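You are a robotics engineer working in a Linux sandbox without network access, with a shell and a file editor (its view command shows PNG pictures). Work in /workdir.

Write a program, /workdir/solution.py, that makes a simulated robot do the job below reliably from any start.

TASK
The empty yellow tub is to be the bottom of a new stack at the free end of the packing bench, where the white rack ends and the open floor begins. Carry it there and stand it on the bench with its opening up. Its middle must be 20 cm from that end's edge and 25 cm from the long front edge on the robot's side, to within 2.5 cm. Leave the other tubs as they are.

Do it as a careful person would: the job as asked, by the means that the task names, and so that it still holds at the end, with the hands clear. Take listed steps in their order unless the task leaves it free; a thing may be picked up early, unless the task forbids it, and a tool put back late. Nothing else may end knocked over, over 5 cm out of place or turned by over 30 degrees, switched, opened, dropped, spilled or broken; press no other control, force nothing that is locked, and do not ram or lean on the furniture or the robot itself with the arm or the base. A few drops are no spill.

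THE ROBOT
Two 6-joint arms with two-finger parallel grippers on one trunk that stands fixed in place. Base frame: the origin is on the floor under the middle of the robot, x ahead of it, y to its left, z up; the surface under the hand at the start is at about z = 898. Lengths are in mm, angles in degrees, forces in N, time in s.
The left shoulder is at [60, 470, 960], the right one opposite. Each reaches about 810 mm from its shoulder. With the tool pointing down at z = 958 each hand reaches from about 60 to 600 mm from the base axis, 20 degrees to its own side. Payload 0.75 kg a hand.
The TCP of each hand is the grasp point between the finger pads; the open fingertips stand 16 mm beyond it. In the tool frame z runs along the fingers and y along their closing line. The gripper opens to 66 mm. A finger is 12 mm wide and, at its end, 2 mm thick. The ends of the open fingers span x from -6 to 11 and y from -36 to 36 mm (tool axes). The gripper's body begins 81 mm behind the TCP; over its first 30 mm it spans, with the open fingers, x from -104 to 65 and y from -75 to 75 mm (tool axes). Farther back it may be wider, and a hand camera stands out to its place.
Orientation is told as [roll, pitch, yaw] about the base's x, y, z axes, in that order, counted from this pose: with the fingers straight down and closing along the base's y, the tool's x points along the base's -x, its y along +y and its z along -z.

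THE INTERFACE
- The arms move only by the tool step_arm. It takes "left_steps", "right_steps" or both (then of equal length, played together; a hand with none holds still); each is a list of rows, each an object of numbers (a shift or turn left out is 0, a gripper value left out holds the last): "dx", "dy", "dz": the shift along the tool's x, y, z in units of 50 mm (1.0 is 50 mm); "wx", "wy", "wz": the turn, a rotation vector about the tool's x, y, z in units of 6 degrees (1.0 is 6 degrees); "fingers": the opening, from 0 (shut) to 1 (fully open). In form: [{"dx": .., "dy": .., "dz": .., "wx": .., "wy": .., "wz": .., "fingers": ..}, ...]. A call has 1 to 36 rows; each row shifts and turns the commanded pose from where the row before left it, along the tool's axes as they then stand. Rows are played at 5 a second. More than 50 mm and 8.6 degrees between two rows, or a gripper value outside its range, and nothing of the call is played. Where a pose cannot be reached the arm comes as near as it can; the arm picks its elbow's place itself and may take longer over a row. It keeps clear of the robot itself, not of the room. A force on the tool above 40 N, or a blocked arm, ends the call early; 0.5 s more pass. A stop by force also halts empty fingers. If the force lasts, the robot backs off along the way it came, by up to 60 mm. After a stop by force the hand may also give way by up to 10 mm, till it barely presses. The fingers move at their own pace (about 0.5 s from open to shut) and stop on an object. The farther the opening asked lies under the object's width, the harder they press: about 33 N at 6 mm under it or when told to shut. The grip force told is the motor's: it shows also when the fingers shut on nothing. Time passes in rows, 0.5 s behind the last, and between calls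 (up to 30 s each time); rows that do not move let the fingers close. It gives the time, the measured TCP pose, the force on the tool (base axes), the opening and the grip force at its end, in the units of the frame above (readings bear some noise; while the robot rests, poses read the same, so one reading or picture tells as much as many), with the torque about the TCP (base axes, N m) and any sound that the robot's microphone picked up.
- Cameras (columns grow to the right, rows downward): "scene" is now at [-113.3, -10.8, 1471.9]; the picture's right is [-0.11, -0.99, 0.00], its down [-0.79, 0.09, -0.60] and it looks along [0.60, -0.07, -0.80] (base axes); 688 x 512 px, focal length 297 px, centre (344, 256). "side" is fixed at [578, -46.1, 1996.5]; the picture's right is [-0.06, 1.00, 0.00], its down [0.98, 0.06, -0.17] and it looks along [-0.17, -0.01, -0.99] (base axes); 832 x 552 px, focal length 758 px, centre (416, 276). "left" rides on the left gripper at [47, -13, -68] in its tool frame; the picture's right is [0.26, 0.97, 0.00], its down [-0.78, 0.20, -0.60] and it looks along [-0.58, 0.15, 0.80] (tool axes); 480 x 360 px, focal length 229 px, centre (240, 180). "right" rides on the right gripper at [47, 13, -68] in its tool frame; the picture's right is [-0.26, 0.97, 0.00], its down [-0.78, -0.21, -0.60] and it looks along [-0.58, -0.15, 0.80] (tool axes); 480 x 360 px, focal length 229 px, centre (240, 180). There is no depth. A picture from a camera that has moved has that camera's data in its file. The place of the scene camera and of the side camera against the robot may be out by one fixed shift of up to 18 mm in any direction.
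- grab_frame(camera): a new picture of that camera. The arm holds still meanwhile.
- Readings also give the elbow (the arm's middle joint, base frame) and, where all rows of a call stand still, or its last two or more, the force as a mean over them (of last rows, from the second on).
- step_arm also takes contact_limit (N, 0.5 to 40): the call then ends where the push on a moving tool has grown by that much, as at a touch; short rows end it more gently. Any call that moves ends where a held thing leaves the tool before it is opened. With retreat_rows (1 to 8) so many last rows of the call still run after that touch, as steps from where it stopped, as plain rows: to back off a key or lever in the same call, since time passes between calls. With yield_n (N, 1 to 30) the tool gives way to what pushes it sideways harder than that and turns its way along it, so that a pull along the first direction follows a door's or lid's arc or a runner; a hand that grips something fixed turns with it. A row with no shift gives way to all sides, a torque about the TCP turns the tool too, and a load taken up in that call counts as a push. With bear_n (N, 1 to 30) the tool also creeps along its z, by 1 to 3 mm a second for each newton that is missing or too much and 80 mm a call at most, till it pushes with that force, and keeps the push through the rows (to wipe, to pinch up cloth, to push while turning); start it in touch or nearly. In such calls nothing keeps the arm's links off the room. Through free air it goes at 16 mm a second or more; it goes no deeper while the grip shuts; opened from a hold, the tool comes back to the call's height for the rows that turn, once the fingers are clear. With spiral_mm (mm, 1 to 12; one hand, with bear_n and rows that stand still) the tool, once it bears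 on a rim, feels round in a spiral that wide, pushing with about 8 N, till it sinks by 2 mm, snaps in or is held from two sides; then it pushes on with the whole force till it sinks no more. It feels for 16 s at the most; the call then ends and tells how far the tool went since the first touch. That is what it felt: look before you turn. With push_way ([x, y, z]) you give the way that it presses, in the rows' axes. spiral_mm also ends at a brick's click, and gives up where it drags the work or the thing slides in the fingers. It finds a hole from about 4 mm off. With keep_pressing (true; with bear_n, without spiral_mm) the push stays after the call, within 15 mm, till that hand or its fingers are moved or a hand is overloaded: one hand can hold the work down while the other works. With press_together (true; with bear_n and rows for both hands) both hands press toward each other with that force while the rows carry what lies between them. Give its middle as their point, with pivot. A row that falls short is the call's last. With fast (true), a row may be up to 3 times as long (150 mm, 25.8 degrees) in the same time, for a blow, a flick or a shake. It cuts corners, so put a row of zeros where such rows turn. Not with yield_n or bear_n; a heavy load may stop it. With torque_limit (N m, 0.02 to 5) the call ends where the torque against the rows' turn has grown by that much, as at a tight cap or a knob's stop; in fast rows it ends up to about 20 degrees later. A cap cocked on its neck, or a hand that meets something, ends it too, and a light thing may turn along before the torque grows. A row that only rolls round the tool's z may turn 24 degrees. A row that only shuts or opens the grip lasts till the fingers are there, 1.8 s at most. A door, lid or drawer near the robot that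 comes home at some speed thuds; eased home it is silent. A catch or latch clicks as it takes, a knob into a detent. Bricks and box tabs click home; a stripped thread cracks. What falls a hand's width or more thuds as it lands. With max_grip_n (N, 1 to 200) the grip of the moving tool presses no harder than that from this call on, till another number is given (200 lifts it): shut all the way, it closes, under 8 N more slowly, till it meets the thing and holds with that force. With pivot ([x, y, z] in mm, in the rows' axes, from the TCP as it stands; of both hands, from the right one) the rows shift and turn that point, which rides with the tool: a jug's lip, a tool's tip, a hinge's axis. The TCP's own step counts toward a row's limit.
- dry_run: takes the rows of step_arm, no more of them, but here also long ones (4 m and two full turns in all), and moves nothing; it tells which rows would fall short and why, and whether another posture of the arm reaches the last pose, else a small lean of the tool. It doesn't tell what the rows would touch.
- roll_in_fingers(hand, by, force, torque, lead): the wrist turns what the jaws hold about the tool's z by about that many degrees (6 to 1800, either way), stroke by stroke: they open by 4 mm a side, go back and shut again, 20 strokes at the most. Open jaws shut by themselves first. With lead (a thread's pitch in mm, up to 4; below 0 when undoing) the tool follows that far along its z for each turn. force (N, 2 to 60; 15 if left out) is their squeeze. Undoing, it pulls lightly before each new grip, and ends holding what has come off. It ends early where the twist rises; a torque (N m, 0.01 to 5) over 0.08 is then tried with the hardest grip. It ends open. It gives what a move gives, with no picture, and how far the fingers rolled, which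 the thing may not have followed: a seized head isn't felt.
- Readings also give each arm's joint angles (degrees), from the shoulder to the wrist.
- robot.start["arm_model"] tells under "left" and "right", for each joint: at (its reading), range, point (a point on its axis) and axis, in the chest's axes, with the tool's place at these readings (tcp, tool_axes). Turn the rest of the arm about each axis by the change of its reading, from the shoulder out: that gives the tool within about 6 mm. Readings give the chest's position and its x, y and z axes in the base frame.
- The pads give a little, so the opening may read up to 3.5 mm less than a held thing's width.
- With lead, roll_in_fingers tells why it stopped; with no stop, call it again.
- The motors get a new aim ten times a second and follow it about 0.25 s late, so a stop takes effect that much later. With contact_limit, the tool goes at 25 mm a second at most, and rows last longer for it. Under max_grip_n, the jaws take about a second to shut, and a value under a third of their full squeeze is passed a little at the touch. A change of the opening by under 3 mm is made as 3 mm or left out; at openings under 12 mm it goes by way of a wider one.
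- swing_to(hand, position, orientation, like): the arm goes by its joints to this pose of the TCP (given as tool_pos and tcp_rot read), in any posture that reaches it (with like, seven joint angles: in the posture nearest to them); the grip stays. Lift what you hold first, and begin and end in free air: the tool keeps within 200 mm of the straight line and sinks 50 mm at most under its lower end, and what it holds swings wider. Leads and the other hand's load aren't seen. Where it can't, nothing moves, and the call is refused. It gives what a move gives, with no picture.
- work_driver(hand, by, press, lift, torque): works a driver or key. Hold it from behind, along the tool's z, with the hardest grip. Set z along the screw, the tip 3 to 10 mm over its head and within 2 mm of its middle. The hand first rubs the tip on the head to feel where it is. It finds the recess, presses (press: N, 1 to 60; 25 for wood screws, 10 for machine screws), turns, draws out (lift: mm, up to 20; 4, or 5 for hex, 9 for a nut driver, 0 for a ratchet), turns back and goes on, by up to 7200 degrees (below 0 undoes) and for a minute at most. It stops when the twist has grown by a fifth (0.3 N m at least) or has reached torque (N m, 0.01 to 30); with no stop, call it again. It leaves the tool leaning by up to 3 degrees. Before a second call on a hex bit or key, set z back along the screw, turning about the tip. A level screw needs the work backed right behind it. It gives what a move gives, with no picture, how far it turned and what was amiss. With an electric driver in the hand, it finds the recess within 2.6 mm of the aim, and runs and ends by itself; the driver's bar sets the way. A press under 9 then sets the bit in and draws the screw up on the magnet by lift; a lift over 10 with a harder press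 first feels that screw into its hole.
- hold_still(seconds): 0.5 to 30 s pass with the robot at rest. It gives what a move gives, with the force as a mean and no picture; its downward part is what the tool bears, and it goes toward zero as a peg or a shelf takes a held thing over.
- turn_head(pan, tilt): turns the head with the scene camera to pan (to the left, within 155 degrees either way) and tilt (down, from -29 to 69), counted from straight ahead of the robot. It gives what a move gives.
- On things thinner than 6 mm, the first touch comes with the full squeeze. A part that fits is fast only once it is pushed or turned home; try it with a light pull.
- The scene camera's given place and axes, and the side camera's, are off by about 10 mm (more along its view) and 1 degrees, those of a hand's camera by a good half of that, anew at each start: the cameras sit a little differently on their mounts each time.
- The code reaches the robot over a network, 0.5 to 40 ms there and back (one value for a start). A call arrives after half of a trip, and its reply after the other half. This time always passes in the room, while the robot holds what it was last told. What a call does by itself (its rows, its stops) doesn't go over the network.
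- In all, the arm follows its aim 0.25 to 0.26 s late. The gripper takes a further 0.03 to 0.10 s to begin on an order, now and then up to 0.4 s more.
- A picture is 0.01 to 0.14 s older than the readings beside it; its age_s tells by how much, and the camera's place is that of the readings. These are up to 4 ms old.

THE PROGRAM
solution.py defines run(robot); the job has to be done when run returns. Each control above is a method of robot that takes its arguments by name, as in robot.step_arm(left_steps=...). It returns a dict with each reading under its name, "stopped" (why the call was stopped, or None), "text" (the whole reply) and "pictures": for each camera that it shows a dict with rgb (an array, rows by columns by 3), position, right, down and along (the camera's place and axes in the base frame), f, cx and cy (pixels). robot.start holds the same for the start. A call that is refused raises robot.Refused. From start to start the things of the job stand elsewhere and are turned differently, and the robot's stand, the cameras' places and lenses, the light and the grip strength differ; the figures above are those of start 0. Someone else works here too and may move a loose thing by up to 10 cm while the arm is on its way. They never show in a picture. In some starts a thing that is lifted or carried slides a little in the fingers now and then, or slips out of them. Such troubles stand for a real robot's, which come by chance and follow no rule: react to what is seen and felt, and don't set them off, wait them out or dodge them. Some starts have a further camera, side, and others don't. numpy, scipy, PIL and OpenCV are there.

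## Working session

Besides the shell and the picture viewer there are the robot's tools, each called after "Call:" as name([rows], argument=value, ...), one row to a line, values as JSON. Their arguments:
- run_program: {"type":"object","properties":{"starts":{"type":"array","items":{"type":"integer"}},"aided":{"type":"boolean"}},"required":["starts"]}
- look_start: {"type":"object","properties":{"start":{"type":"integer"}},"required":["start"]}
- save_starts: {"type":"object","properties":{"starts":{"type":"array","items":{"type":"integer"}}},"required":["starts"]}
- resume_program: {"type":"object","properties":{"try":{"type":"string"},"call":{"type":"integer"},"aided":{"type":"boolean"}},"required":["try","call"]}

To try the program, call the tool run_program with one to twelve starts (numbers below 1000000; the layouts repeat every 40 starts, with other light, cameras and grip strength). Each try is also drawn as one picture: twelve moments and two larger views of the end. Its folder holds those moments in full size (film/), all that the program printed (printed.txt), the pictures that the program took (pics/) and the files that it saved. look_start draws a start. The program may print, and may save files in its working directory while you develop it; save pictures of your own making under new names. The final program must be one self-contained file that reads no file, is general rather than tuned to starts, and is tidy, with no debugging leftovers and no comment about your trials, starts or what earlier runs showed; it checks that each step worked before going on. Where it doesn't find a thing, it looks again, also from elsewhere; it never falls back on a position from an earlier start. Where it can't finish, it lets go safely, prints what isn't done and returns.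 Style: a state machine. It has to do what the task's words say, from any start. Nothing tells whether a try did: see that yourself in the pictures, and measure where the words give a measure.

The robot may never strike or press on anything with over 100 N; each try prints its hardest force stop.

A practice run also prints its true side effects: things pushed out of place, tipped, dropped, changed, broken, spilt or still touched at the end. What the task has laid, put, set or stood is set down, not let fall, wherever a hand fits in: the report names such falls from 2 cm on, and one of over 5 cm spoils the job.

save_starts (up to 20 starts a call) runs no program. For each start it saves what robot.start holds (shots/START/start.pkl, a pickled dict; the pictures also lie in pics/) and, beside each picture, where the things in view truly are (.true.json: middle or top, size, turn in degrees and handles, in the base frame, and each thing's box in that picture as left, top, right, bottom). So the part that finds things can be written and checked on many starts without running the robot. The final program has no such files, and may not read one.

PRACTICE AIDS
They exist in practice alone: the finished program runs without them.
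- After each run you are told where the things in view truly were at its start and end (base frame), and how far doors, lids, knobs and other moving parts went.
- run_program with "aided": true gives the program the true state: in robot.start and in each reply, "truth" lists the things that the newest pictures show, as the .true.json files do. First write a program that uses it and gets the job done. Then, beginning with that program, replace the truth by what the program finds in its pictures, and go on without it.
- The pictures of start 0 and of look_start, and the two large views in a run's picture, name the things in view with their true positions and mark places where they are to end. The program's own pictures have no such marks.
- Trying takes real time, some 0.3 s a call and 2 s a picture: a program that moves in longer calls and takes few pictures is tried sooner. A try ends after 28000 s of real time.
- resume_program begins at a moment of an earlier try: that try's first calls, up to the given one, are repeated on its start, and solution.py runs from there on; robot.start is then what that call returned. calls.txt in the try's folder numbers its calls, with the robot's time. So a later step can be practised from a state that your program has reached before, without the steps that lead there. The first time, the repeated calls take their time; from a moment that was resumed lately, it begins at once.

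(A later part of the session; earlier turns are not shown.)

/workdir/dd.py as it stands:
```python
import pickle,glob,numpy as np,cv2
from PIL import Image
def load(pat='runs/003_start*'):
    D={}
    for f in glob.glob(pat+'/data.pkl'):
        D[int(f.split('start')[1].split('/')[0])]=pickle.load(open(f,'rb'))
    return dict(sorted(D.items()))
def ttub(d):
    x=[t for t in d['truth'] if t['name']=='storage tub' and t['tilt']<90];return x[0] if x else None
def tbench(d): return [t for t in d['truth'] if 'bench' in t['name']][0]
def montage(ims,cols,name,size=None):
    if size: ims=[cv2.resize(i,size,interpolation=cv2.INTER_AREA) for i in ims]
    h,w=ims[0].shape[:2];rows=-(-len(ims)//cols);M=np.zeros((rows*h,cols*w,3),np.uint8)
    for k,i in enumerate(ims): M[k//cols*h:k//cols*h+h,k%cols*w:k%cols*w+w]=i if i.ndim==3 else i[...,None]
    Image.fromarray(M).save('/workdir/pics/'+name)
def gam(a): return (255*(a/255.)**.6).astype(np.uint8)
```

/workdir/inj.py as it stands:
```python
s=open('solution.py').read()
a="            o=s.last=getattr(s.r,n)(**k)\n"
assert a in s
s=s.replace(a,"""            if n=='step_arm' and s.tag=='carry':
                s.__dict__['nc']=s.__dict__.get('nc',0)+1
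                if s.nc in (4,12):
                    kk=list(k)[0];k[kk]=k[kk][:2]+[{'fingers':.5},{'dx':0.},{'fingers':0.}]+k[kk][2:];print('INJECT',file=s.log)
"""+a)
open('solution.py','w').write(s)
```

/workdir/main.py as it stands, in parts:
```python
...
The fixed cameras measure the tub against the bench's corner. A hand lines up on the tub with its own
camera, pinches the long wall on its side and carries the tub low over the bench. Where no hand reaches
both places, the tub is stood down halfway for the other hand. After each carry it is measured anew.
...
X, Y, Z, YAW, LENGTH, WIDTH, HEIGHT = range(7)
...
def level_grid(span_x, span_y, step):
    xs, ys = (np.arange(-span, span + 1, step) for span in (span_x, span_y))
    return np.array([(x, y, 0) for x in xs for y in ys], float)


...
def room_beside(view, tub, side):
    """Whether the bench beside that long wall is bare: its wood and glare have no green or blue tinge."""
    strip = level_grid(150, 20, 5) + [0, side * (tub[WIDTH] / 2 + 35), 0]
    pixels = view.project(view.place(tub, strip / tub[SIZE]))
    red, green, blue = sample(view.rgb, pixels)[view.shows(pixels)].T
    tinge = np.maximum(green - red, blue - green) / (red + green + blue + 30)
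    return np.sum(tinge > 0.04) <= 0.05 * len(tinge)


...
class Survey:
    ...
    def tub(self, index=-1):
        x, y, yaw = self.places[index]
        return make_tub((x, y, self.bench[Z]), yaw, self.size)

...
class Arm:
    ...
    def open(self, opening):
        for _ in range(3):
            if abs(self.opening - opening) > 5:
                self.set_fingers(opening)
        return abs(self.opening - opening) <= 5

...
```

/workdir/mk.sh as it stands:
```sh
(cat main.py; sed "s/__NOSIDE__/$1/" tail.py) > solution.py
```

```bash
cd /workdir && python3 - <<'E'
s=open('main.py').read()
def rep(a,b):
    global s
    assert s.count(a)==1,a
    s=s.replace(a,b)
rep("strip = level_grid(150, 20, 5)","strip = level_grid(tub[LENGTH] / 2 - 10, 20, 5)")
rep('''camera, pinches the long wall on its side and carries''','''camera, pinches one of the long walls and carries''')
open('main.py','w').write(s)
E
awk 'length>120{print FILENAME": "FNR": "length}' main.py; python3 -m pyflakes main.py 2>&1 | head; python3 - <<'E'
import re,ast,collections
s=open('/workdir/main.py').read()
c=collections.Counter(re.findall(r'[A-Za-z_]\w*',s))
t=ast.parse(s)
names={n.name for n in ast.walk(t) if isinstance(n,(ast.FunctionDef,ast.ClassDef))}|{n.id for n in ast.walk(t) if isinstance(n,ast.Name) and isinstance(n.ctx,ast.Store)}|{n.attr for n in ast.walk(t) if isinstance(n,ast.Attribute) and isinstance(n.ctx,ast.Store)}
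print('used once:',[n for n in names if c[n]<2])
E
grep -n -i 'truth\|open(\|start [0-9]\|trial' main.py | grep -v 'arm.open\|def open'; cp main.py solution.py; sed -n '/^# -* planning/,/^# -* moving/p' solution.py
```

```text
python3.13: No module named pyflakes
used once: ['run']
# ---------------------------------------------------------------- planning

class Grip:
    """A hand's pinch on the left or right long wall, at or a little before the wall's middle."""

    def __init__(self, hand, side, pitch=GRIP_PITCHES[-1]):
        self.hand, self.side, self.pitch = hand, side, pitch
        self.tool = turn([-self.side * GRIP_ROLL, 0, 0]) @ turn([0, -pitch, 0]) @ TOOL_DOWN
        self.depth = 35.0 - 0.1 * pitch
        self.setback = pitch ** 2 / 32

    def point(self, tub, depth):
        """The tool point with the fingers that far past the rim."""
        rim = np.array([-self.setback, self.side * (tub[WIDTH] / 2 - RIM_INSET), tub[HEIGHT]])
        return to_base(tub, rim + depth * self.tool[:, 2])

    def viewpoint(self, tub):
        """The tool point from which the hand's camera has the whole tub before it."""
        return to_base(tub, (-125 - 3 * self.pitch, self.side * 50, tub[HEIGHT] + 105))

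    def orientation(self, tub):
        return turn(-tub[ASKEW]) @ turn(tub[YAW] * UP) @ self.tool

    def stretch(self, *tubs):
        """The longest way from shoulder to wrist that handling the tub at these places takes."""
        shoulder = SHOULDER * [1, SIDES[self.hand], 1]
        return max(np.linalg.norm(point - WRIST_TO_TCP * self.orientation(tub)[:, 2] - shoulder) for tub in tubs
                   for point in (self.point(tub, -HOVER), self.point(tub, self.depth) + CARRY_HEIGHT * UP))

    def pitched_for(self, *tubs):
        """The most upright such grip that handles the tub at these places at ease."""
        grips = [Grip(self.hand, self.side, pitch) for pitch in GRIP_PITCHES]
        return min(grips, key=lambda grip: max(grip.stretch(*tubs), EASY_STRETCH))


def plan_carry(survey, cramped):
    """The grip for the next carry and, unless it goes all the way, where it stops.

    A hand takes the wall on its own side, as far as a stop that both hands reach. If that wall is
    cramped, it first takes the tub a short way out by the other one.
    """
    tub, goal = survey.tub(), survey.goal()
    grips = sorted((Grip(hand, side) for hand, side in SIDES.items()), key=lambda grip: grip.stretch(tub))
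    if cramped and apart(tub, goal) > SHORT_WAY:
        across, stop = Grip(grips[0].hand, -grips[0].side), tub + (goal - tub) * SHORT_WAY / apart(tub, goal)
        if across.stretch(tub, stop) <= LONGEST_STRETCH:
            return across, stop

    def shared_stretch(place):
        return max(*(grip.stretch(place) for grip in grips), EASY_STRETCH - 25)

    stops = [survey.tub_at(from_front, from_end) for from_front in (250, 225, 200, 180)
             for from_end in np.linspace(FROM_END, survey.distances()[1], 40)]
    stop = min(stops, key=shared_stretch)
    relay_stretch = max(grips[0].stretch(tub, stop), grips[1].stretch(stop, goal))
    alone = min(grips, key=lambda grip: grip.stretch(tub, goal))
    if alone.stretch(tub, goal) <= max(EASY_STRETCH, relay_stretch + 10):
        return alone, None
    return grips[0], stop


# ---------------------------------------------------------------- moving
```

Call:
run_program(starts=[20,21,22,23,24,25,26,27,28,29,30,31])

```text
start 20: the program ran to its end; ended at 108 s after 88 calls; force stops 0; side effects: none; picture: runs/025_start20/film.png
truly, at the start (base frame, mm): storage tub middle [561.0, -315.0, 977.0], turned -1.0 degrees; packing bench top [588.0, -572.0, 909.0], turned -91.0 degrees; storage tub middle [482.0, -706.0, 977.0], turned -98.0 degrees; storage tub middle [454.0, -1122.0, 977.0], turned 88.0 degrees
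truly, at the end (base frame, mm): storage tub middle [593.0, 116.0, 977.0], turned -1.0 degrees; packing bench top [588.0, -572.0, 909.0], turned -91.0 degrees; storage tub middle [482.0, -706.0, 977.0], turned -98.0 degrees
The tub stands 228 mm from the front edge and 632 mm from the end.
The tub stands 219 mm from the front edge and 681 mm from the end.
The tub stands 179 mm from the front edge and 306 mm from the end.
The tub stands 248 mm from the front edge and 200 mm from the end.
Done: the yellow tub stands at the free end of the bench, opening up.

start 21: the program ran to its end; ended at 74 s after 63 calls; force stops 0; side effects: none; picture: runs/025_start21/film.png
truly, at the start (base frame, mm): storage tub middle [529.0, -372.0, 968.0], turned -6.0 degrees; packing bench top [487.0, -671.0, 901.0], turned -96.0 degrees
truly, at the end (base frame, mm): storage tub middle [545.0, 16.0, 968.0], turned -5.0 degrees; packing bench top [487.0, -671.0, 901.0], turned -96.0 degrees; storage tub middle [370.0, -796.0, 968.0], turned -103.0 degrees
The tub stands 273 mm from the front edge and 588 mm from the end.
The tub stands 317 mm from the front edge and 524 mm from the end.
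The tub stands 246 mm from the front edge and 202 mm from the end.
Done: the yellow tub stands at the free end of the bench, opening up.

start 22: the program ran to its end; ended at 92 s after 76 calls; force stops 0; side effects: none; picture: runs/025_start22/film.png
truly, at the start (base frame, mm): storage tub middle [436.0, -322.0, 965.0], turned -6.0 degrees; packing bench top [471.0, -633.0, 898.0], turned -96.0 degrees
truly, at the end (base frame, mm): storage tub middle [536.0, 55.0, 965.0], turned -7.0 degrees; packing bench top [471.0, -633.0, 898.0], turned -96.0 degrees; storage tub middle [354.0, -757.0, 965.0], turned -103.0 degrees
The tub stands 191 mm from the front edge and 583 mm from the end.
The tub stands 265 mm from the front edge and 263 mm from the end.
The tub stands 251 mm from the front edge and 201 mm from the end.
Done: the yellow tub stands at the free end of the bench, opening up.

start 23: the program ran to its end; ended at 139 s after 117 calls; force stops 0; side effects: none; picture: runs/025_start23/film.png
truly, at the start (base frame, mm): storage tub middle [486.0, -287.0, 976.0], turned -3.0 degrees; packing bench top [552.0, -591.0, 909.0], turned -93.0 degrees; storage tub middle [443.0, -722.0, 976.0], turned -99.0 degrees; storage tub middle [405.0, -1137.0, 976.0], turned 86.0 degrees; storage tub middle [680.0, -754.0, 976.0], turned 83.0 degrees
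truly, at the end (base frame, mm): storage tub middle [569.0, 103.0, 976.0], turned -2.0 degrees; packing bench top [552.0, -591.0, 909.0], turned -93.0 degrees; storage tub middle [443.0, -722.0, 976.0], turned -99.0 degrees
The tub stands 188 mm from the front edge and 602 mm from the end.
The tub stands 198 mm from the front edge and 307 mm from the end.
The tub stands 242 mm from the front edge and 200 mm from the end.
The tub stands 249 mm from the front edge and 198 mm from the end.
Done: the yellow tub stands at the free end of the bench, opening up.

start 24: the program ran to its end; ended at 98 s after 87 calls; force stops 0; side effects: none; picture: runs/025_start24/film.png
truly, at the start (base frame, mm): storage tub middle [511.0, -145.0, 960.0], turned 5.0 degrees; packing bench top [569.0, -568.0, 894.0], turned -85.0 degrees
truly, at the end (base frame, mm): storage tub middle [499.0, 116.0, 960.0], turned 5.0 degrees; packing bench top [569.0, -568.0, 894.0], turned -85.0 degrees; storage tub middle [478.0, -712.0, 960.0], turned -92.0 degrees
The tub stands 239 mm from the front edge and 462 mm from the end.
The tub stands 244 mm from the front edge and 304 mm from the end.
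The tub stands 265 mm from the front edge and 241 mm from the end.
The tub stands 247 mm from the front edge and 201 mm from the end.
Done: the yellow tub stands at the free end of the bench, opening up.

start 25: the program ran to its end; ended at 109 s after 93 calls; force stops 0; side effects: none; picture: runs/025_start25/film.png
truly, at the start (base frame, mm): storage tub middle [604.0, -208.0, 969.0], turned 5.0 degrees; packing bench top [563.0, -580.0, 901.0], turned -85.0 degrees
truly, at the end (base frame, mm): storage tub middle [492.0, 106.0, 969.0], turned 4.0 degrees; packing bench top [563.0, -580.0, 901.0], turned -85.0 degrees; storage tub middle [472.0, -725.0, 969.0], turned -92.0 degrees
The tub stands 335 mm from the front edge and 522 mm from the end.
The tub stands 268 mm from the front edge and 449 mm from the end.
The tub stands 251 mm from the front edge and 300 mm from the end.
The tub stands 250 mm from the front edge and 200 mm from the end.
Done: the yellow tub stands at the free end of the bench, opening up.

start 26: the program ran to its end; ended at 99 s after 85 calls; force stops 0; side effects: none; picture: runs/025_start26/film.png
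truly, at the start (base frame, mm): storage tub middle [480.0, -172.0, 962.0], turned 0.0 degrees; packing bench top [521.0, -571.0, 895.0], turned -90.0 degrees; storage tub middle [418.0, -707.0, 962.0], turned -97.0 degrees; storage tub middle [657.0, -728.0, 962.0], turned 86.0 degrees; storage tub middle [400.0, -1123.0, 962.0], turned 89.0 degrees
truly, at the end (base frame, mm): storage tub middle [508.0, 117.0, 962.0], turned -2.0 degrees; packing bench top [521.0, -571.0, 895.0], turned -90.0 degrees; storage tub middle [418.0, -707.0, 962.0], turned -97.0 degrees
The tub stands 219 mm from the front edge and 488 mm from the end.
The tub stands 284 mm from the front edge and 416 mm from the end.
The tub stands 251 mm from the front edge and 286 mm from the end.
The tub stands 246 mm from the front edge and 200 mm from the end.
Done: the yellow tub stands at the free end of the bench, opening up.

start 27: the program ran to its end; ended at 102 s after 86 calls; force stops 0; side effects: none; picture: runs/025_start27/film.png
truly, at the start (base frame, mm): storage tub middle [561.0, -117.0, 968.0], turned 4.0 degrees; packing bench top [612.0, -541.0, 899.0], turned -86.0 degrees; storage tub middle [518.0, -684.0, 968.0], turned -93.0 degrees; storage tub middle [757.0, -690.0, 968.0], turned 89.0 degrees; storage tub middle [526.0, -1101.0, 968.0], turned 93.0 degrees
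truly, at the end (base frame, mm): storage tub middle [554.0, 149.0, 968.0], turned 3.0 degrees; packing bench top [612.0, -541.0, 899.0], turned -86.0 degrees; storage tub middle [518.0, -684.0, 968.0], turned -93.0 degrees
The tub stands 241 mm from the front edge and 465 mm from the end.
The tub stands 282 mm from the front edge and 424 mm from the end.
The tub stands 196 mm from the front edge and 350 mm from the end.
The tub stands 249 mm from the front edge and 196 mm from the end.
Done: the yellow tub stands at the free end of the bench, opening up.

start 28: the program ran to its end; ended at 98 s after 80 calls; force stops 0; side effects: none; picture: runs/025_start28/film.png
truly, at the start (base frame, mm): storage tub middle [604.0, -182.0, 969.0], turned 3.0 degrees; packing bench top [633.0, -559.0, 901.0], turned -87.0 degrees
truly, at the end (base frame, mm): storage tub middle [583.0, 129.0, 969.0], turned 2.0 degrees; packing bench top [633.0, -559.0, 901.0], turned -87.0 degrees; storage tub middle [538.0, -701.0, 969.0], turned -94.0 degrees
The tub stands 251 mm from the front edge and 512 mm from the end.
The tub stands 172 mm from the front edge and 330 mm from the end.
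The tub stands 247 mm from the front edge and 199 mm from the end.
Done: the yellow tub stands at the free end of the bench, opening up.

start 29: the program ran to its end; ended at 92 s after 77 calls; force stops 0; side effects: none; picture: runs/025_start29/film.png
truly, at the start (base frame, mm): storage tub middle [500.0, -492.0, 971.0], turned -6.0 degrees
truly, at the end (base frame, mm): storage tub middle [583.0, 19.0, 971.0], turned -5.0 degrees; packing bench top [531.0, -672.0, 906.0], turned -96.0 degrees; storage tub middle [415.0, -798.0, 971.0], turned -102.0 degrees
The tub stands 214 mm from the front edge and 719 mm from the end.
The tub stands 175 mm from the front edge and 218 mm from the end.
The tub stands 247 mm from the front edge and 198 mm from the end.
Done: the yellow tub stands at the free end of the bench, opening up.

start 30: the program ran to its end; ended at 94 s after 78 calls; force stops 0; side effects: none; picture: runs/025_start30/film.png
truly, at the start (base frame, mm): storage tub middle [578.0, -273.0, 977.0], turned 5.0 degrees; packing bench top [577.0, -588.0, 909.0], turned -85.0 degrees; storage tub middle [486.0, -732.0, 977.0], turned -92.0 degrees
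truly, at the end (base frame, mm): storage tub middle [506.0, 104.0, 977.0], turned 3.0 degrees; packing bench top [577.0, -588.0, 909.0], turned -85.0 degrees; storage tub middle [486.0, -732.0, 977.0], turned -92.0 degrees
The tub stands 290 mm from the front edge and 579 mm from the end.
The tub stands 239 mm from the front edge and 283 mm from the end.
The tub stands 246 mm from the front edge and 194 mm from the end.
Done: the yellow tub stands at the free end of the bench, opening up.

start 31: the program ran to its end; ended at 64 s after 56 calls; force stops 0; side effects: none; picture: runs/025_start31/film.png
truly, at the start (base frame, mm): storage tub middle [504.0, -454.0, 970.0], turned -5.0 degrees; packing bench top [463.0, -776.0, 905.0], turned -95.0 degrees
truly, at the end (base frame, mm): storage tub middle [511.0, -91.0, 970.0], turned -5.0 degrees; packing bench top [463.0, -776.0, 905.0], turned -95.0 degrees; storage tub middle [348.0, -903.0, 970.0], turned -102.0 degrees
The tub stands 271 mm from the front edge and 563 mm from the end.
The tub stands 246 mm from the front edge and 202 mm from the end.
Done: the yellow tub stands at the free end of the bench, opening up.
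```

Call:
run_program(starts=[32,33,34,35,36,37,38,39])

```text
start 32: the program ran to its end; ended at 94 s after 76 calls; force stops 0; side effects: none; picture: runs/026_start32/film.png
truly, at the start (base frame, mm): storage tub middle [640.0, -181.0, 963.0], turned 1.0 degrees; packing bench top [585.0, -567.0, 895.0], turned -89.0 degrees; storage tub middle [485.0, -705.0, 963.0], turned -96.0 degrees; storage tub middle [724.0, -721.0, 963.0], turned 87.0 degrees; storage tub middle [475.0, -1122.0, 963.0], turned 90.0 degrees
truly, at the end (base frame, mm): storage tub middle [560.0, 117.0, 963.0], turned 1.0 degrees; packing bench top [585.0, -567.0, 895.0], turned -89.0 degrees; storage tub middle [485.0, -705.0, 963.0], turned -96.0 degrees
The tub stands 323 mm from the front edge and 500 mm from the end.
The tub stands 197 mm from the front edge and 294 mm from the end.
The tub stands 248 mm from the front edge and 203 mm from the end.
Done: the yellow tub stands at the free end of the bench, opening up.

start 33: the program ran to its end; ended at 134 s after 111 calls; force stops 0; side effects: none; picture: runs/026_start33/film.png
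truly, at the start (base frame, mm): storage tub middle [517.0, -343.0, 966.0], turned 0.0 degrees; storage tub middle [487.0, -717.0, 966.0], turned -96.0 degrees; storage tub middle [472.0, -1133.0, 966.0], turned 89.0 degrees
truly, at the end (base frame, mm): storage tub middle [575.0, 108.0, 966.0], turned 1.0 degrees; packing bench top [589.0, -579.0, 899.0], turned -90.0 degrees; storage tub middle [487.0, -717.0, 966.0], turned -96.0 degrees
The tub stands 192 mm from the front edge and 651 mm from the end.
The tub stands 194 mm from the front edge and 320 mm from the end.
The tub stands 243 mm from the front edge and 196 mm from the end.
The tub stands 248 mm from the front edge and 201 mm from the end.
Done: the yellow tub stands at the free end of the bench, opening up.

start 34: the program ran to its end; ended at 92 s after 76 calls; force stops 0; side effects: none; picture: runs/026_start34/film.png
truly, at the start (base frame, mm): storage tub middle [537.0, -344.0, 966.0], turned -5.0 degrees; packing bench top [494.0, -605.0, 900.0], turned -95.0 degrees; storage tub middle [380.0, -733.0, 966.0], turned -101.0 degrees; storage tub middle [617.0, -772.0, 966.0], turned 81.0 degrees; storage tub middle [329.0, -1146.0, 966.0], turned 84.0 degrees
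truly, at the end (base frame, mm): storage tub middle [530.0, 82.0, 966.0], turned -6.0 degrees; packing bench top [494.0, -605.0, 900.0], turned -95.0 degrees; storage tub middle [380.0, -733.0, 966.0], turned -101.0 degrees
The tub stands 286 mm from the front edge and 633 mm from the end.
The tub stands 217 mm from the front edge and 286 mm from the end.
The tub stands 244 mm from the front edge and 204 mm from the end.
Done: the yellow tub stands at the free end of the bench, opening up.

start 35: the program ran to its end; ended at 93 s after 79 calls; force stops 0; side effects: none; picture: runs/026_start35/film.png
truly, at the start (base frame, mm): storage tub middle [512.0, -268.0, 967.0], turned -2.0 degrees; packing bench top [538.0, -613.0, 900.0], turned -92.0 degrees; storage tub middle [430.0, -745.0, 967.0], turned -99.0 degrees
truly, at the end (base frame, mm): storage tub middle [557.0, 78.0, 967.0], turned -2.0 degrees; packing bench top [538.0, -613.0, 900.0], turned -92.0 degrees; storage tub middle [430.0, -745.0, 967.0], turned -99.0 degrees
The tub stands 221 mm from the front edge and 546 mm from the end.
The tub stands 194 mm from the front edge and 270 mm from the end.
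The tub stands 249 mm from the front edge and 198 mm from the end.
Done: the yellow tub stands at the free end of the bench, opening up.

start 36: the program ran to its end; ended at 105 s after 84 calls; force stops 0; side effects: none; picture: runs/026_start36/film.png
truly, at the start (base frame, mm): storage tub middle [482.0, -224.0, 959.0], turned -7.0 degrees; packing bench top [485.0, -622.0, 892.0], turned -97.0 degrees
truly, at the end (base frame, mm): storage tub middle [549.0, 63.0, 959.0], turned -8.0 degrees; packing bench top [485.0, -622.0, 892.0], turned -97.0 degrees; storage tub middle [367.0, -746.0, 959.0], turned -103.0 degrees
The tub stands 214 mm from the front edge and 494 mm from the end.
The tub stands 224 mm from the front edge and 255 mm from the end.
The tub stands 264 mm from the front edge and 177 mm from the end.
The tub stands 246 mm from the front edge and 201 mm from the end.
Done: the yellow tub stands at the free end of the bench, opening up.

start 37: the program ran to its end; ended at 92 s after 77 calls; force stops 0; side effects: none; picture: runs/026_start37/film.png
truly, at the start (base frame, mm): storage tub middle [460.0, -182.0, 959.0], turned -4.0 degrees; packing bench top [470.0, -600.0, 893.0], turned -94.0 degrees
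truly, at the end (base frame, mm): storage tub middle [513.0, 86.0, 960.0], turned -4.0 degrees; packing bench top [470.0, -600.0, 893.0], turned -94.0 degrees; storage tub middle [357.0, -729.0, 960.0], turned -101.0 degrees; storage tub middle [594.0, -768.0, 960.0], turned 81.0 degrees
The tub stands 218 mm from the front edge and 470 mm from the end.
The tub stands 245 mm from the front edge and 258 mm from the end.
The tub stands 250 mm from the front edge and 201 mm from the end.
Done: the yellow tub stands at the free end of the bench, opening up.

start 38: the program ran to its end; ended at 133 s after 113 calls; force stops 0; side effects: none; picture: runs/026_start38/film.png
truly, at the start (base frame, mm): storage tub middle [503.0, -275.0, 966.0], turned 0.0 degrees; packing bench top [577.0, -595.0, 900.0], turned -90.0 degrees
truly, at the end (base frame, mm): storage tub middle [563.0, 100.0, 966.0], turned -1.0 degrees; packing bench top [577.0, -595.0, 900.0], turned -90.0 degrees; storage tub middle [475.0, -732.0, 966.0], turned -97.0 degrees
The tub stands 187 mm from the front edge and 565 mm from the end.
The tub stands 178 mm from the front edge and 506 mm from the end.
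The tub stands 199 mm from the front edge and 281 mm from the end.
The tub stands 249 mm from the front edge and 194 mm from the end.
Done: the yellow tub stands at the free end of the bench, opening up.

start 39: the program ran to its end; ended at 104 s after 88 calls; force stops 0; side effects: none; picture: runs/026_start39/film.png
truly, at the start (base frame, mm): storage tub middle [541.0, -395.0, 975.0], turned -6.0 degrees; packing bench top [515.0, -631.0, 908.0], turned -96.0 degrees
truly, at the end (base frame, mm): storage tub middle [579.0, 58.0, 975.0], turned -6.0 degrees; packing bench top [515.0, -631.0, 908.0], turned -96.0 degrees; storage tub middle [397.0, -755.0, 975.0], turned -103.0 degrees
The tub stands 261 mm from the front edge and 657 mm from the end.
The tub stands 258 mm from the front edge and 602 mm from the end.
The tub stands 172 mm from the front edge and 257 mm from the end.
The tub stands 249 mm from the front edge and 199 mm from the end.
Done: the yellow tub stands at the free end of the bench, opening up.
```

```bash
cd /workdir && cat > ends.py <<'E'
from dd import *
import sys
ims=[]
for f in sorted(glob.glob(f'runs/{sys.argv[1]}_start*/film.png')):
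    im=np.array(Image.open(f).convert('RGB'))[690:910,150:590];im=cv2.resize(im,(660,330),interpolation=cv2.INTER_CUBIC)
    cv2.putText(im,f.split('/')[1],(4,20),0,.7,(255,255,255),2);ims.append(im)
montage(ims,3,sys.argv[2])
E
python3 ends.py 025 e1.png; python3 ends.py 026 e2.png
```

```text
(no output)
```

View /workdir/pics/e1.png

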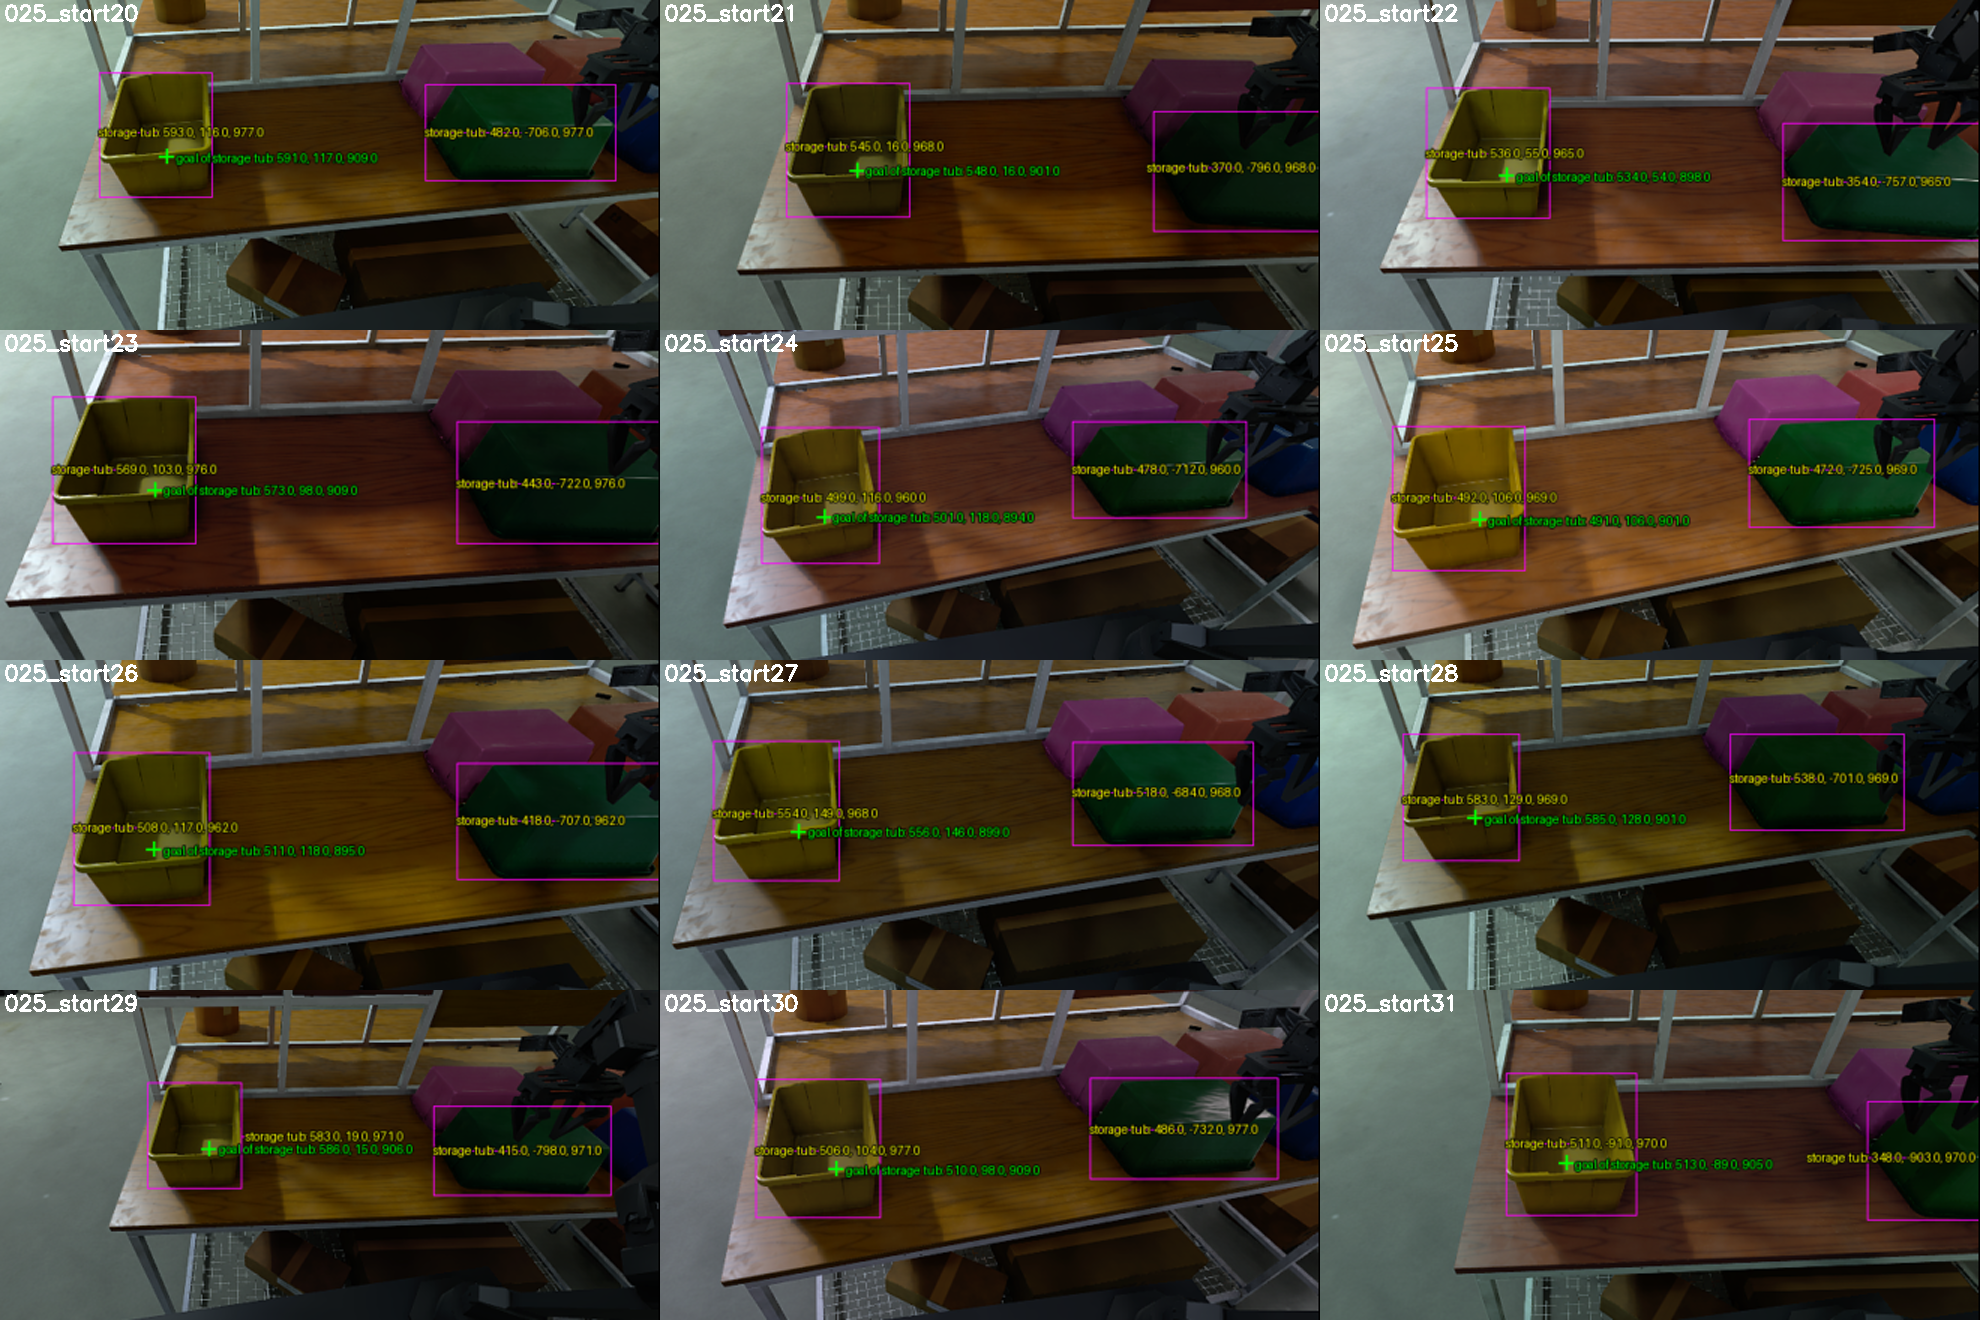

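View /workdir/pics/e2.png

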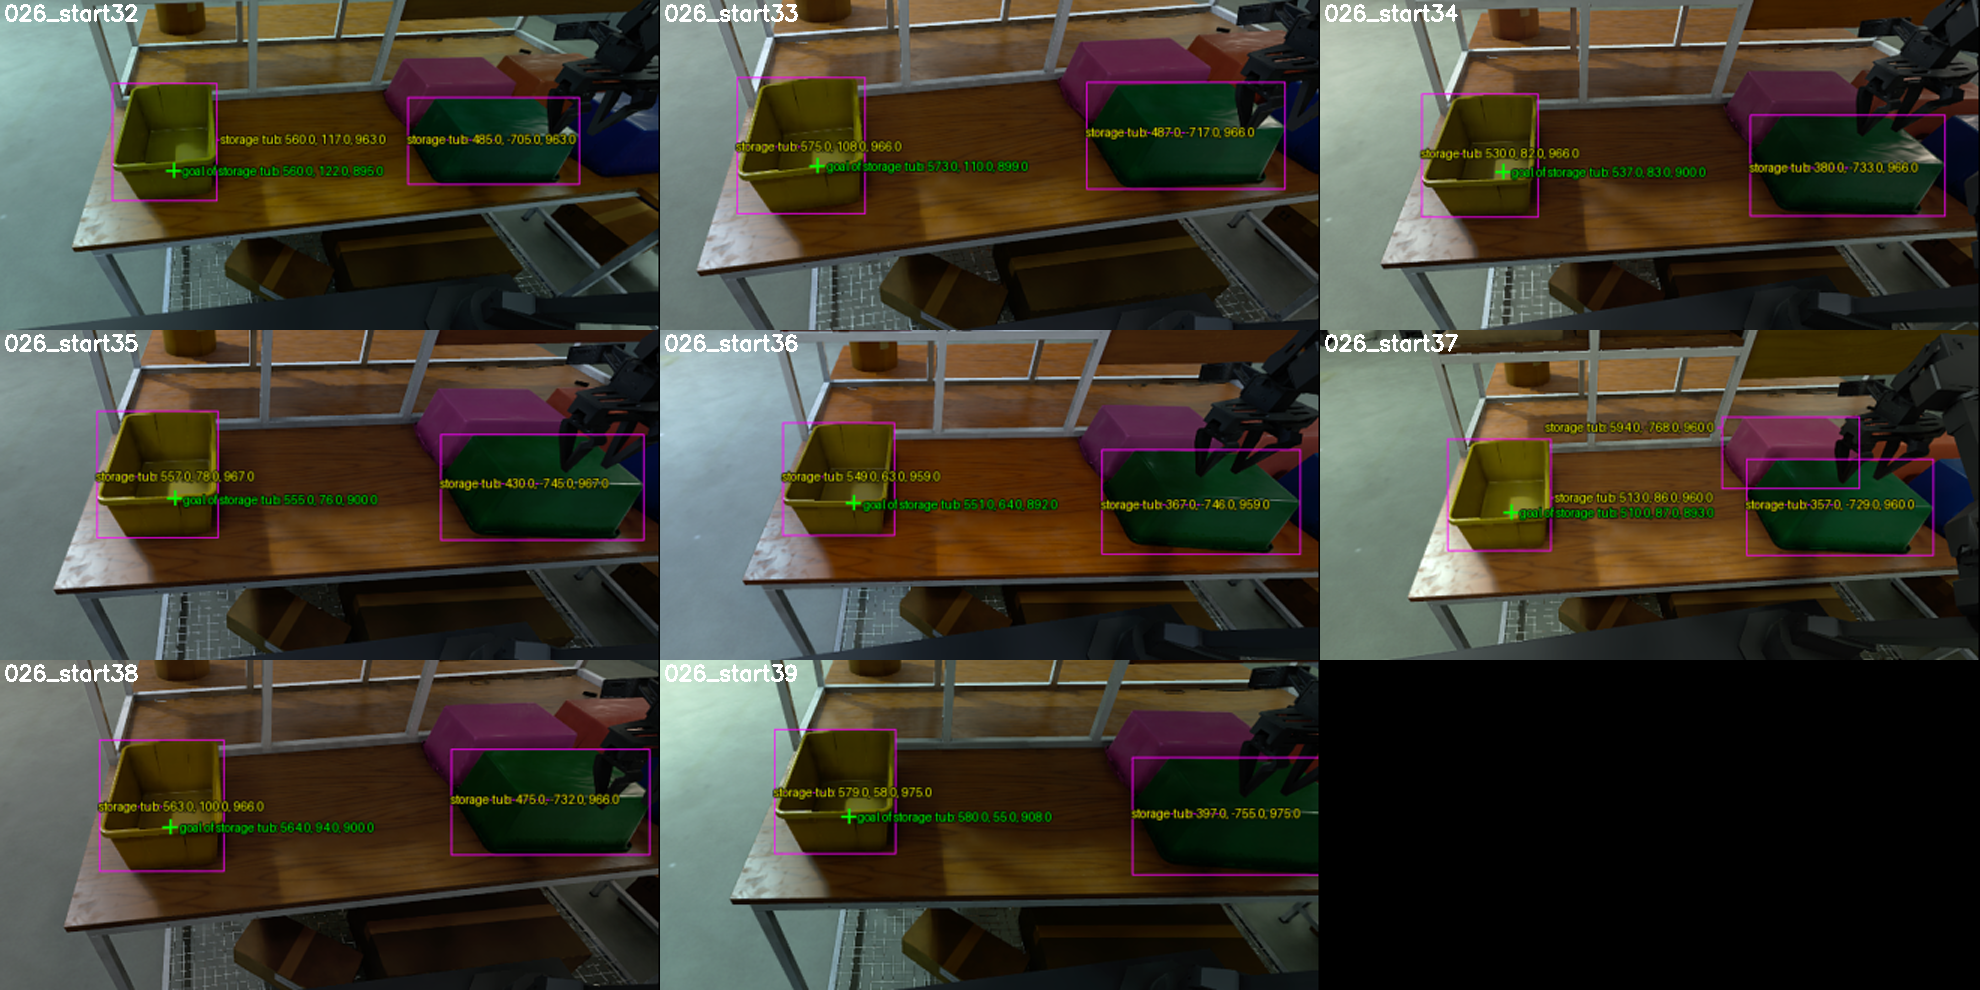

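```bash
cd /workdir && cp solution.py final.py && python3 - <<'E'
import glob,os,re
for d in sorted(glob.glob('runs/02[56]_start*')):
    pics=sorted(os.path.basename(p)[:-4] for p in glob.glob(d+'/pics/*.png') if not os.path.basename(p).startswith('000'))
    cams=[p.split('_')[1] for p in pics]
    out=[];n=0;it=iter(cams)
    for l in open(d+'/calls.txt'):
        if 'grab_frame' in l:
            if n: out.append(str(n));n=0
            out.append({'scene':'S','side':'d','left':'L','right':'R'}.get(next(it,'?'),'?'))
        elif 'step_arm' in l: n+=1
    print(d[-2:],' '.join(out))
E
sed -i "s/\[{'fingers':.5},{'dx':0.},{'fingers':0.}\]/[{'fingers':.5},{'dz':-.5},{'dx':0.},{'dx':0.},{'fingers':0.}]/" inj.py; sh mk.sh True; python3 inj.py
```

```text
20 2 S d S d 1 R 1 R 2 S d 1 R 2 R 1 R R S 6 S 20 S d 1 L 1 L 1 L L S 5 S 12 S 5 S d
21 2 S d S d 1 R 1 R 2 S d 1 R 1 R 1 R R S 8 S 14 S 7 S 5 S d
22 2 S d S d 1 R 2 R 1 R R S 6 S 19 S d 1 L 1 L 1 L L S 5 S 10 S 4 S d
23 2 S d S d 1 R 1 R 1 R R S 5 S 19 S d 1 L 1 L 1 L L S 6 S 12 S 7 S 4 S d 1 L 1 L 1 L L S 6 S 9 S 5 S d
24 2 S d S d 1 R 1 R 1 R R S 5 S 16 S d 1 L 1 L 1 L 2 L L S 3 S d 1 L 1 L 1 L L S 5 S 10 S 4 S d
25 2 S d S d 1 R 1 R 2 S d 1 R 1 R 1 R R S 5 S 16 S d 1 L 1 L 1 L L S 6 S 13 S 8 S 5 S d
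26 3 S d S d 1 R 1 R 2 S d 1 R 1 R 1 R R S 5 S 16 S d 1 L 1 L 1 L L S 6 S 14 S 4 S d
27 3 S d S d 1 R 2 R 2 S d 1 R 1 R 1 R R S 5 S 18 S d 1 L 1 L 1 L L S 5 S 13 S 4 S d
28 2 S d S d 1 R 2 R 2 R R S 8 S 17 S d 1 L 1 L 1 L L S 5 S 13 S 4 S d
29 2 S d S d 1 R 2 R 1 R R S 6 S 20 S d 1 L 1 L 1 L L S 5 S 10 S 4 S d
30 2 S d S d 1 R 2 R 1 R R S 5 S 20 S d 1 L 1 L 1 L L S 6 S 11 S 4 S d
31 2 S d S d 1 R 1 R 1 R R S 6 S 16 S 8 S 5 S d
32 3 S d S d 1 R 1 R 1 R R S 5 S 19 S d 1 L 1 L 1 L L S 5 S 11 S 4 S d
33 3 S d S d 1 R 1 R 1 R R S 6 S 19 S d 1 L 1 L 1 L L S 6 S 12 S 4 S d 1 L 1 L 1 L L S 6 S 9 S 5 S d
34 3 S d S d 1 R 1 R 1 R R S 5 S 19 S d 1 L 1 L 1 L L S 5 S 11 S 4 S d
35 2 S d S d 1 R 1 R 1 R R S 6 S 19 S d 1 L 1 L 1 L L S 8 S 11 S 4 S d
36 4 S d S d 1 R 1 R 1 R R S 5 S 18 S d 1 L 2 L 2 S d 1 L 1 L 1 L L S 6 S 9 S 4 S d
37 3 S d S d 1 R 1 R 1 R R S 5 S 19 S d 1 L 1 L 1 L L S 5 S 12 S 4 S d
38 2 S d S d 1 R 2 R 1 R R S 5 S 18 S d 1 R 2 R 1 R R S 5 S 18 S d 1 L 1 L 1 L L S 7 S 12 S 4 S d
39 2 S d S d 1 R 2 R 2 S d 1 R 1 R 1 R R S 6 S 20 S d 1 L 1 L 1 L L S 5 S 12 S 5 S d
```

Call:
run_program(starts=[100,103,109,112,114,119], aided=true)

```text
start 100: the program ran to its end; ended at 167 s after 130 calls; force stops 0; side effects: none; picture: runs/027_start100/film.png
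truly, at the start (base frame, mm): storage tub middle [561.0, -315.0, 977.0], turned -1.0 degrees; packing bench top [588.0, -572.0, 909.0], turned -91.0 degrees; storage tub middle [482.0, -706.0, 977.0], turned -98.0 degrees; storage tub middle [454.0, -1122.0, 977.0], turned 88.0 degrees
truly, at the end (base frame, mm): storage tub middle [592.0, 122.0, 977.0], turned -1.0 degrees; packing bench top [588.0, -572.0, 909.0], turned -91.0 degrees; storage tub middle [482.0, -706.0, 977.0], turned -98.0 degrees

start 103: the program ran to its end; ended at 168 s after 135 calls; force stops 0; side effects: none; picture: runs/027_start103/film.png
truly, at the start (base frame, mm): storage tub middle [486.0, -287.0, 976.0], turned -3.0 degrees; packing bench top [552.0, -591.0, 909.0], turned -93.0 degrees; storage tub middle [443.0, -722.0, 976.0], turned -99.0 degrees
truly, at the end (base frame, mm): storage tub middle [570.0, 104.0, 976.0], turned -3.0 degrees; packing bench top [552.0, -591.0, 909.0], turned -93.0 degrees; storage tub middle [443.0, -722.0, 976.0], turned -99.0 degrees

start 109: the program ran to its end; ended at 122 s after 100 calls; force stops 0; side effects: none; picture: runs/027_start109/film.png
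truly, at the start (base frame, mm): storage tub middle [500.0, -492.0, 971.0], turned -6.0 degrees; packing bench top [531.0, -672.0, 906.0], turned -96.0 degrees
truly, at the end (base frame, mm): storage tub middle [580.0, 23.0, 971.0], turned -5.0 degrees; packing bench top [531.0, -672.0, 906.0], turned -96.0 degrees; storage tub middle [415.0, -798.0, 971.0], turned -102.0 degrees

start 112: the program ran to its end; ended at 195 s after 154 calls; force stops 0; side effects: none; picture: runs/027_start112/film.png
truly, at the start (base frame, mm): storage tub middle [640.0, -181.0, 963.0], turned 1.0 degrees; packing bench top [585.0, -567.0, 895.0], turned -89.0 degrees; storage tub middle [485.0, -705.0, 963.0], turned -96.0 degrees; storage tub middle [724.0, -721.0, 963.0], turned 87.0 degrees; storage tub middle [475.0, -1122.0, 963.0], turned 90.0 degrees
truly, at the end (base frame, mm): storage tub middle [560.0, 121.0, 963.0], turned 0.0 degrees; packing bench top [585.0, -567.0, 895.0], turned -89.0 degrees; storage tub middle [485.0, -705.0, 963.0], turned -96.0 degrees

start 114: the program ran to its end; ended at 130 s after 103 calls; force stops 0; side effects: none; picture: runs/027_start114/film.png
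truly, at the start (base frame, mm): storage tub middle [537.0, -344.0, 966.0], turned -5.0 degrees; packing bench top [494.0, -605.0, 900.0], turned -95.0 degrees
truly, at the end (base frame, mm): storage tub middle [532.0, 88.0, 966.0], turned -5.0 degrees; packing bench top [494.0, -605.0, 900.0], turned -95.0 degrees; storage tub middle [380.0, -733.0, 966.0], turned -101.0 degrees

start 119: the program ran to its end; ended at 189 s after 155 calls; force stops 0; side effects: none; picture: runs/027_start119/film.png
truly, at the start (base frame, mm): storage tub middle [541.0, -395.0, 975.0], turned -6.0 degrees; packing bench top [515.0, -631.0, 908.0], turned -96.0 degrees; storage tub middle [397.0, -755.0, 975.0], turned -103.0 degrees
truly, at the end (base frame, mm): storage tub middle [571.0, 56.0, 975.0], turned -8.0 degrees; packing bench top [515.0, -631.0, 908.0], turned -96.0 degrees; storage tub middle [397.0, -755.0, 975.0], turned -103.0 degrees
```

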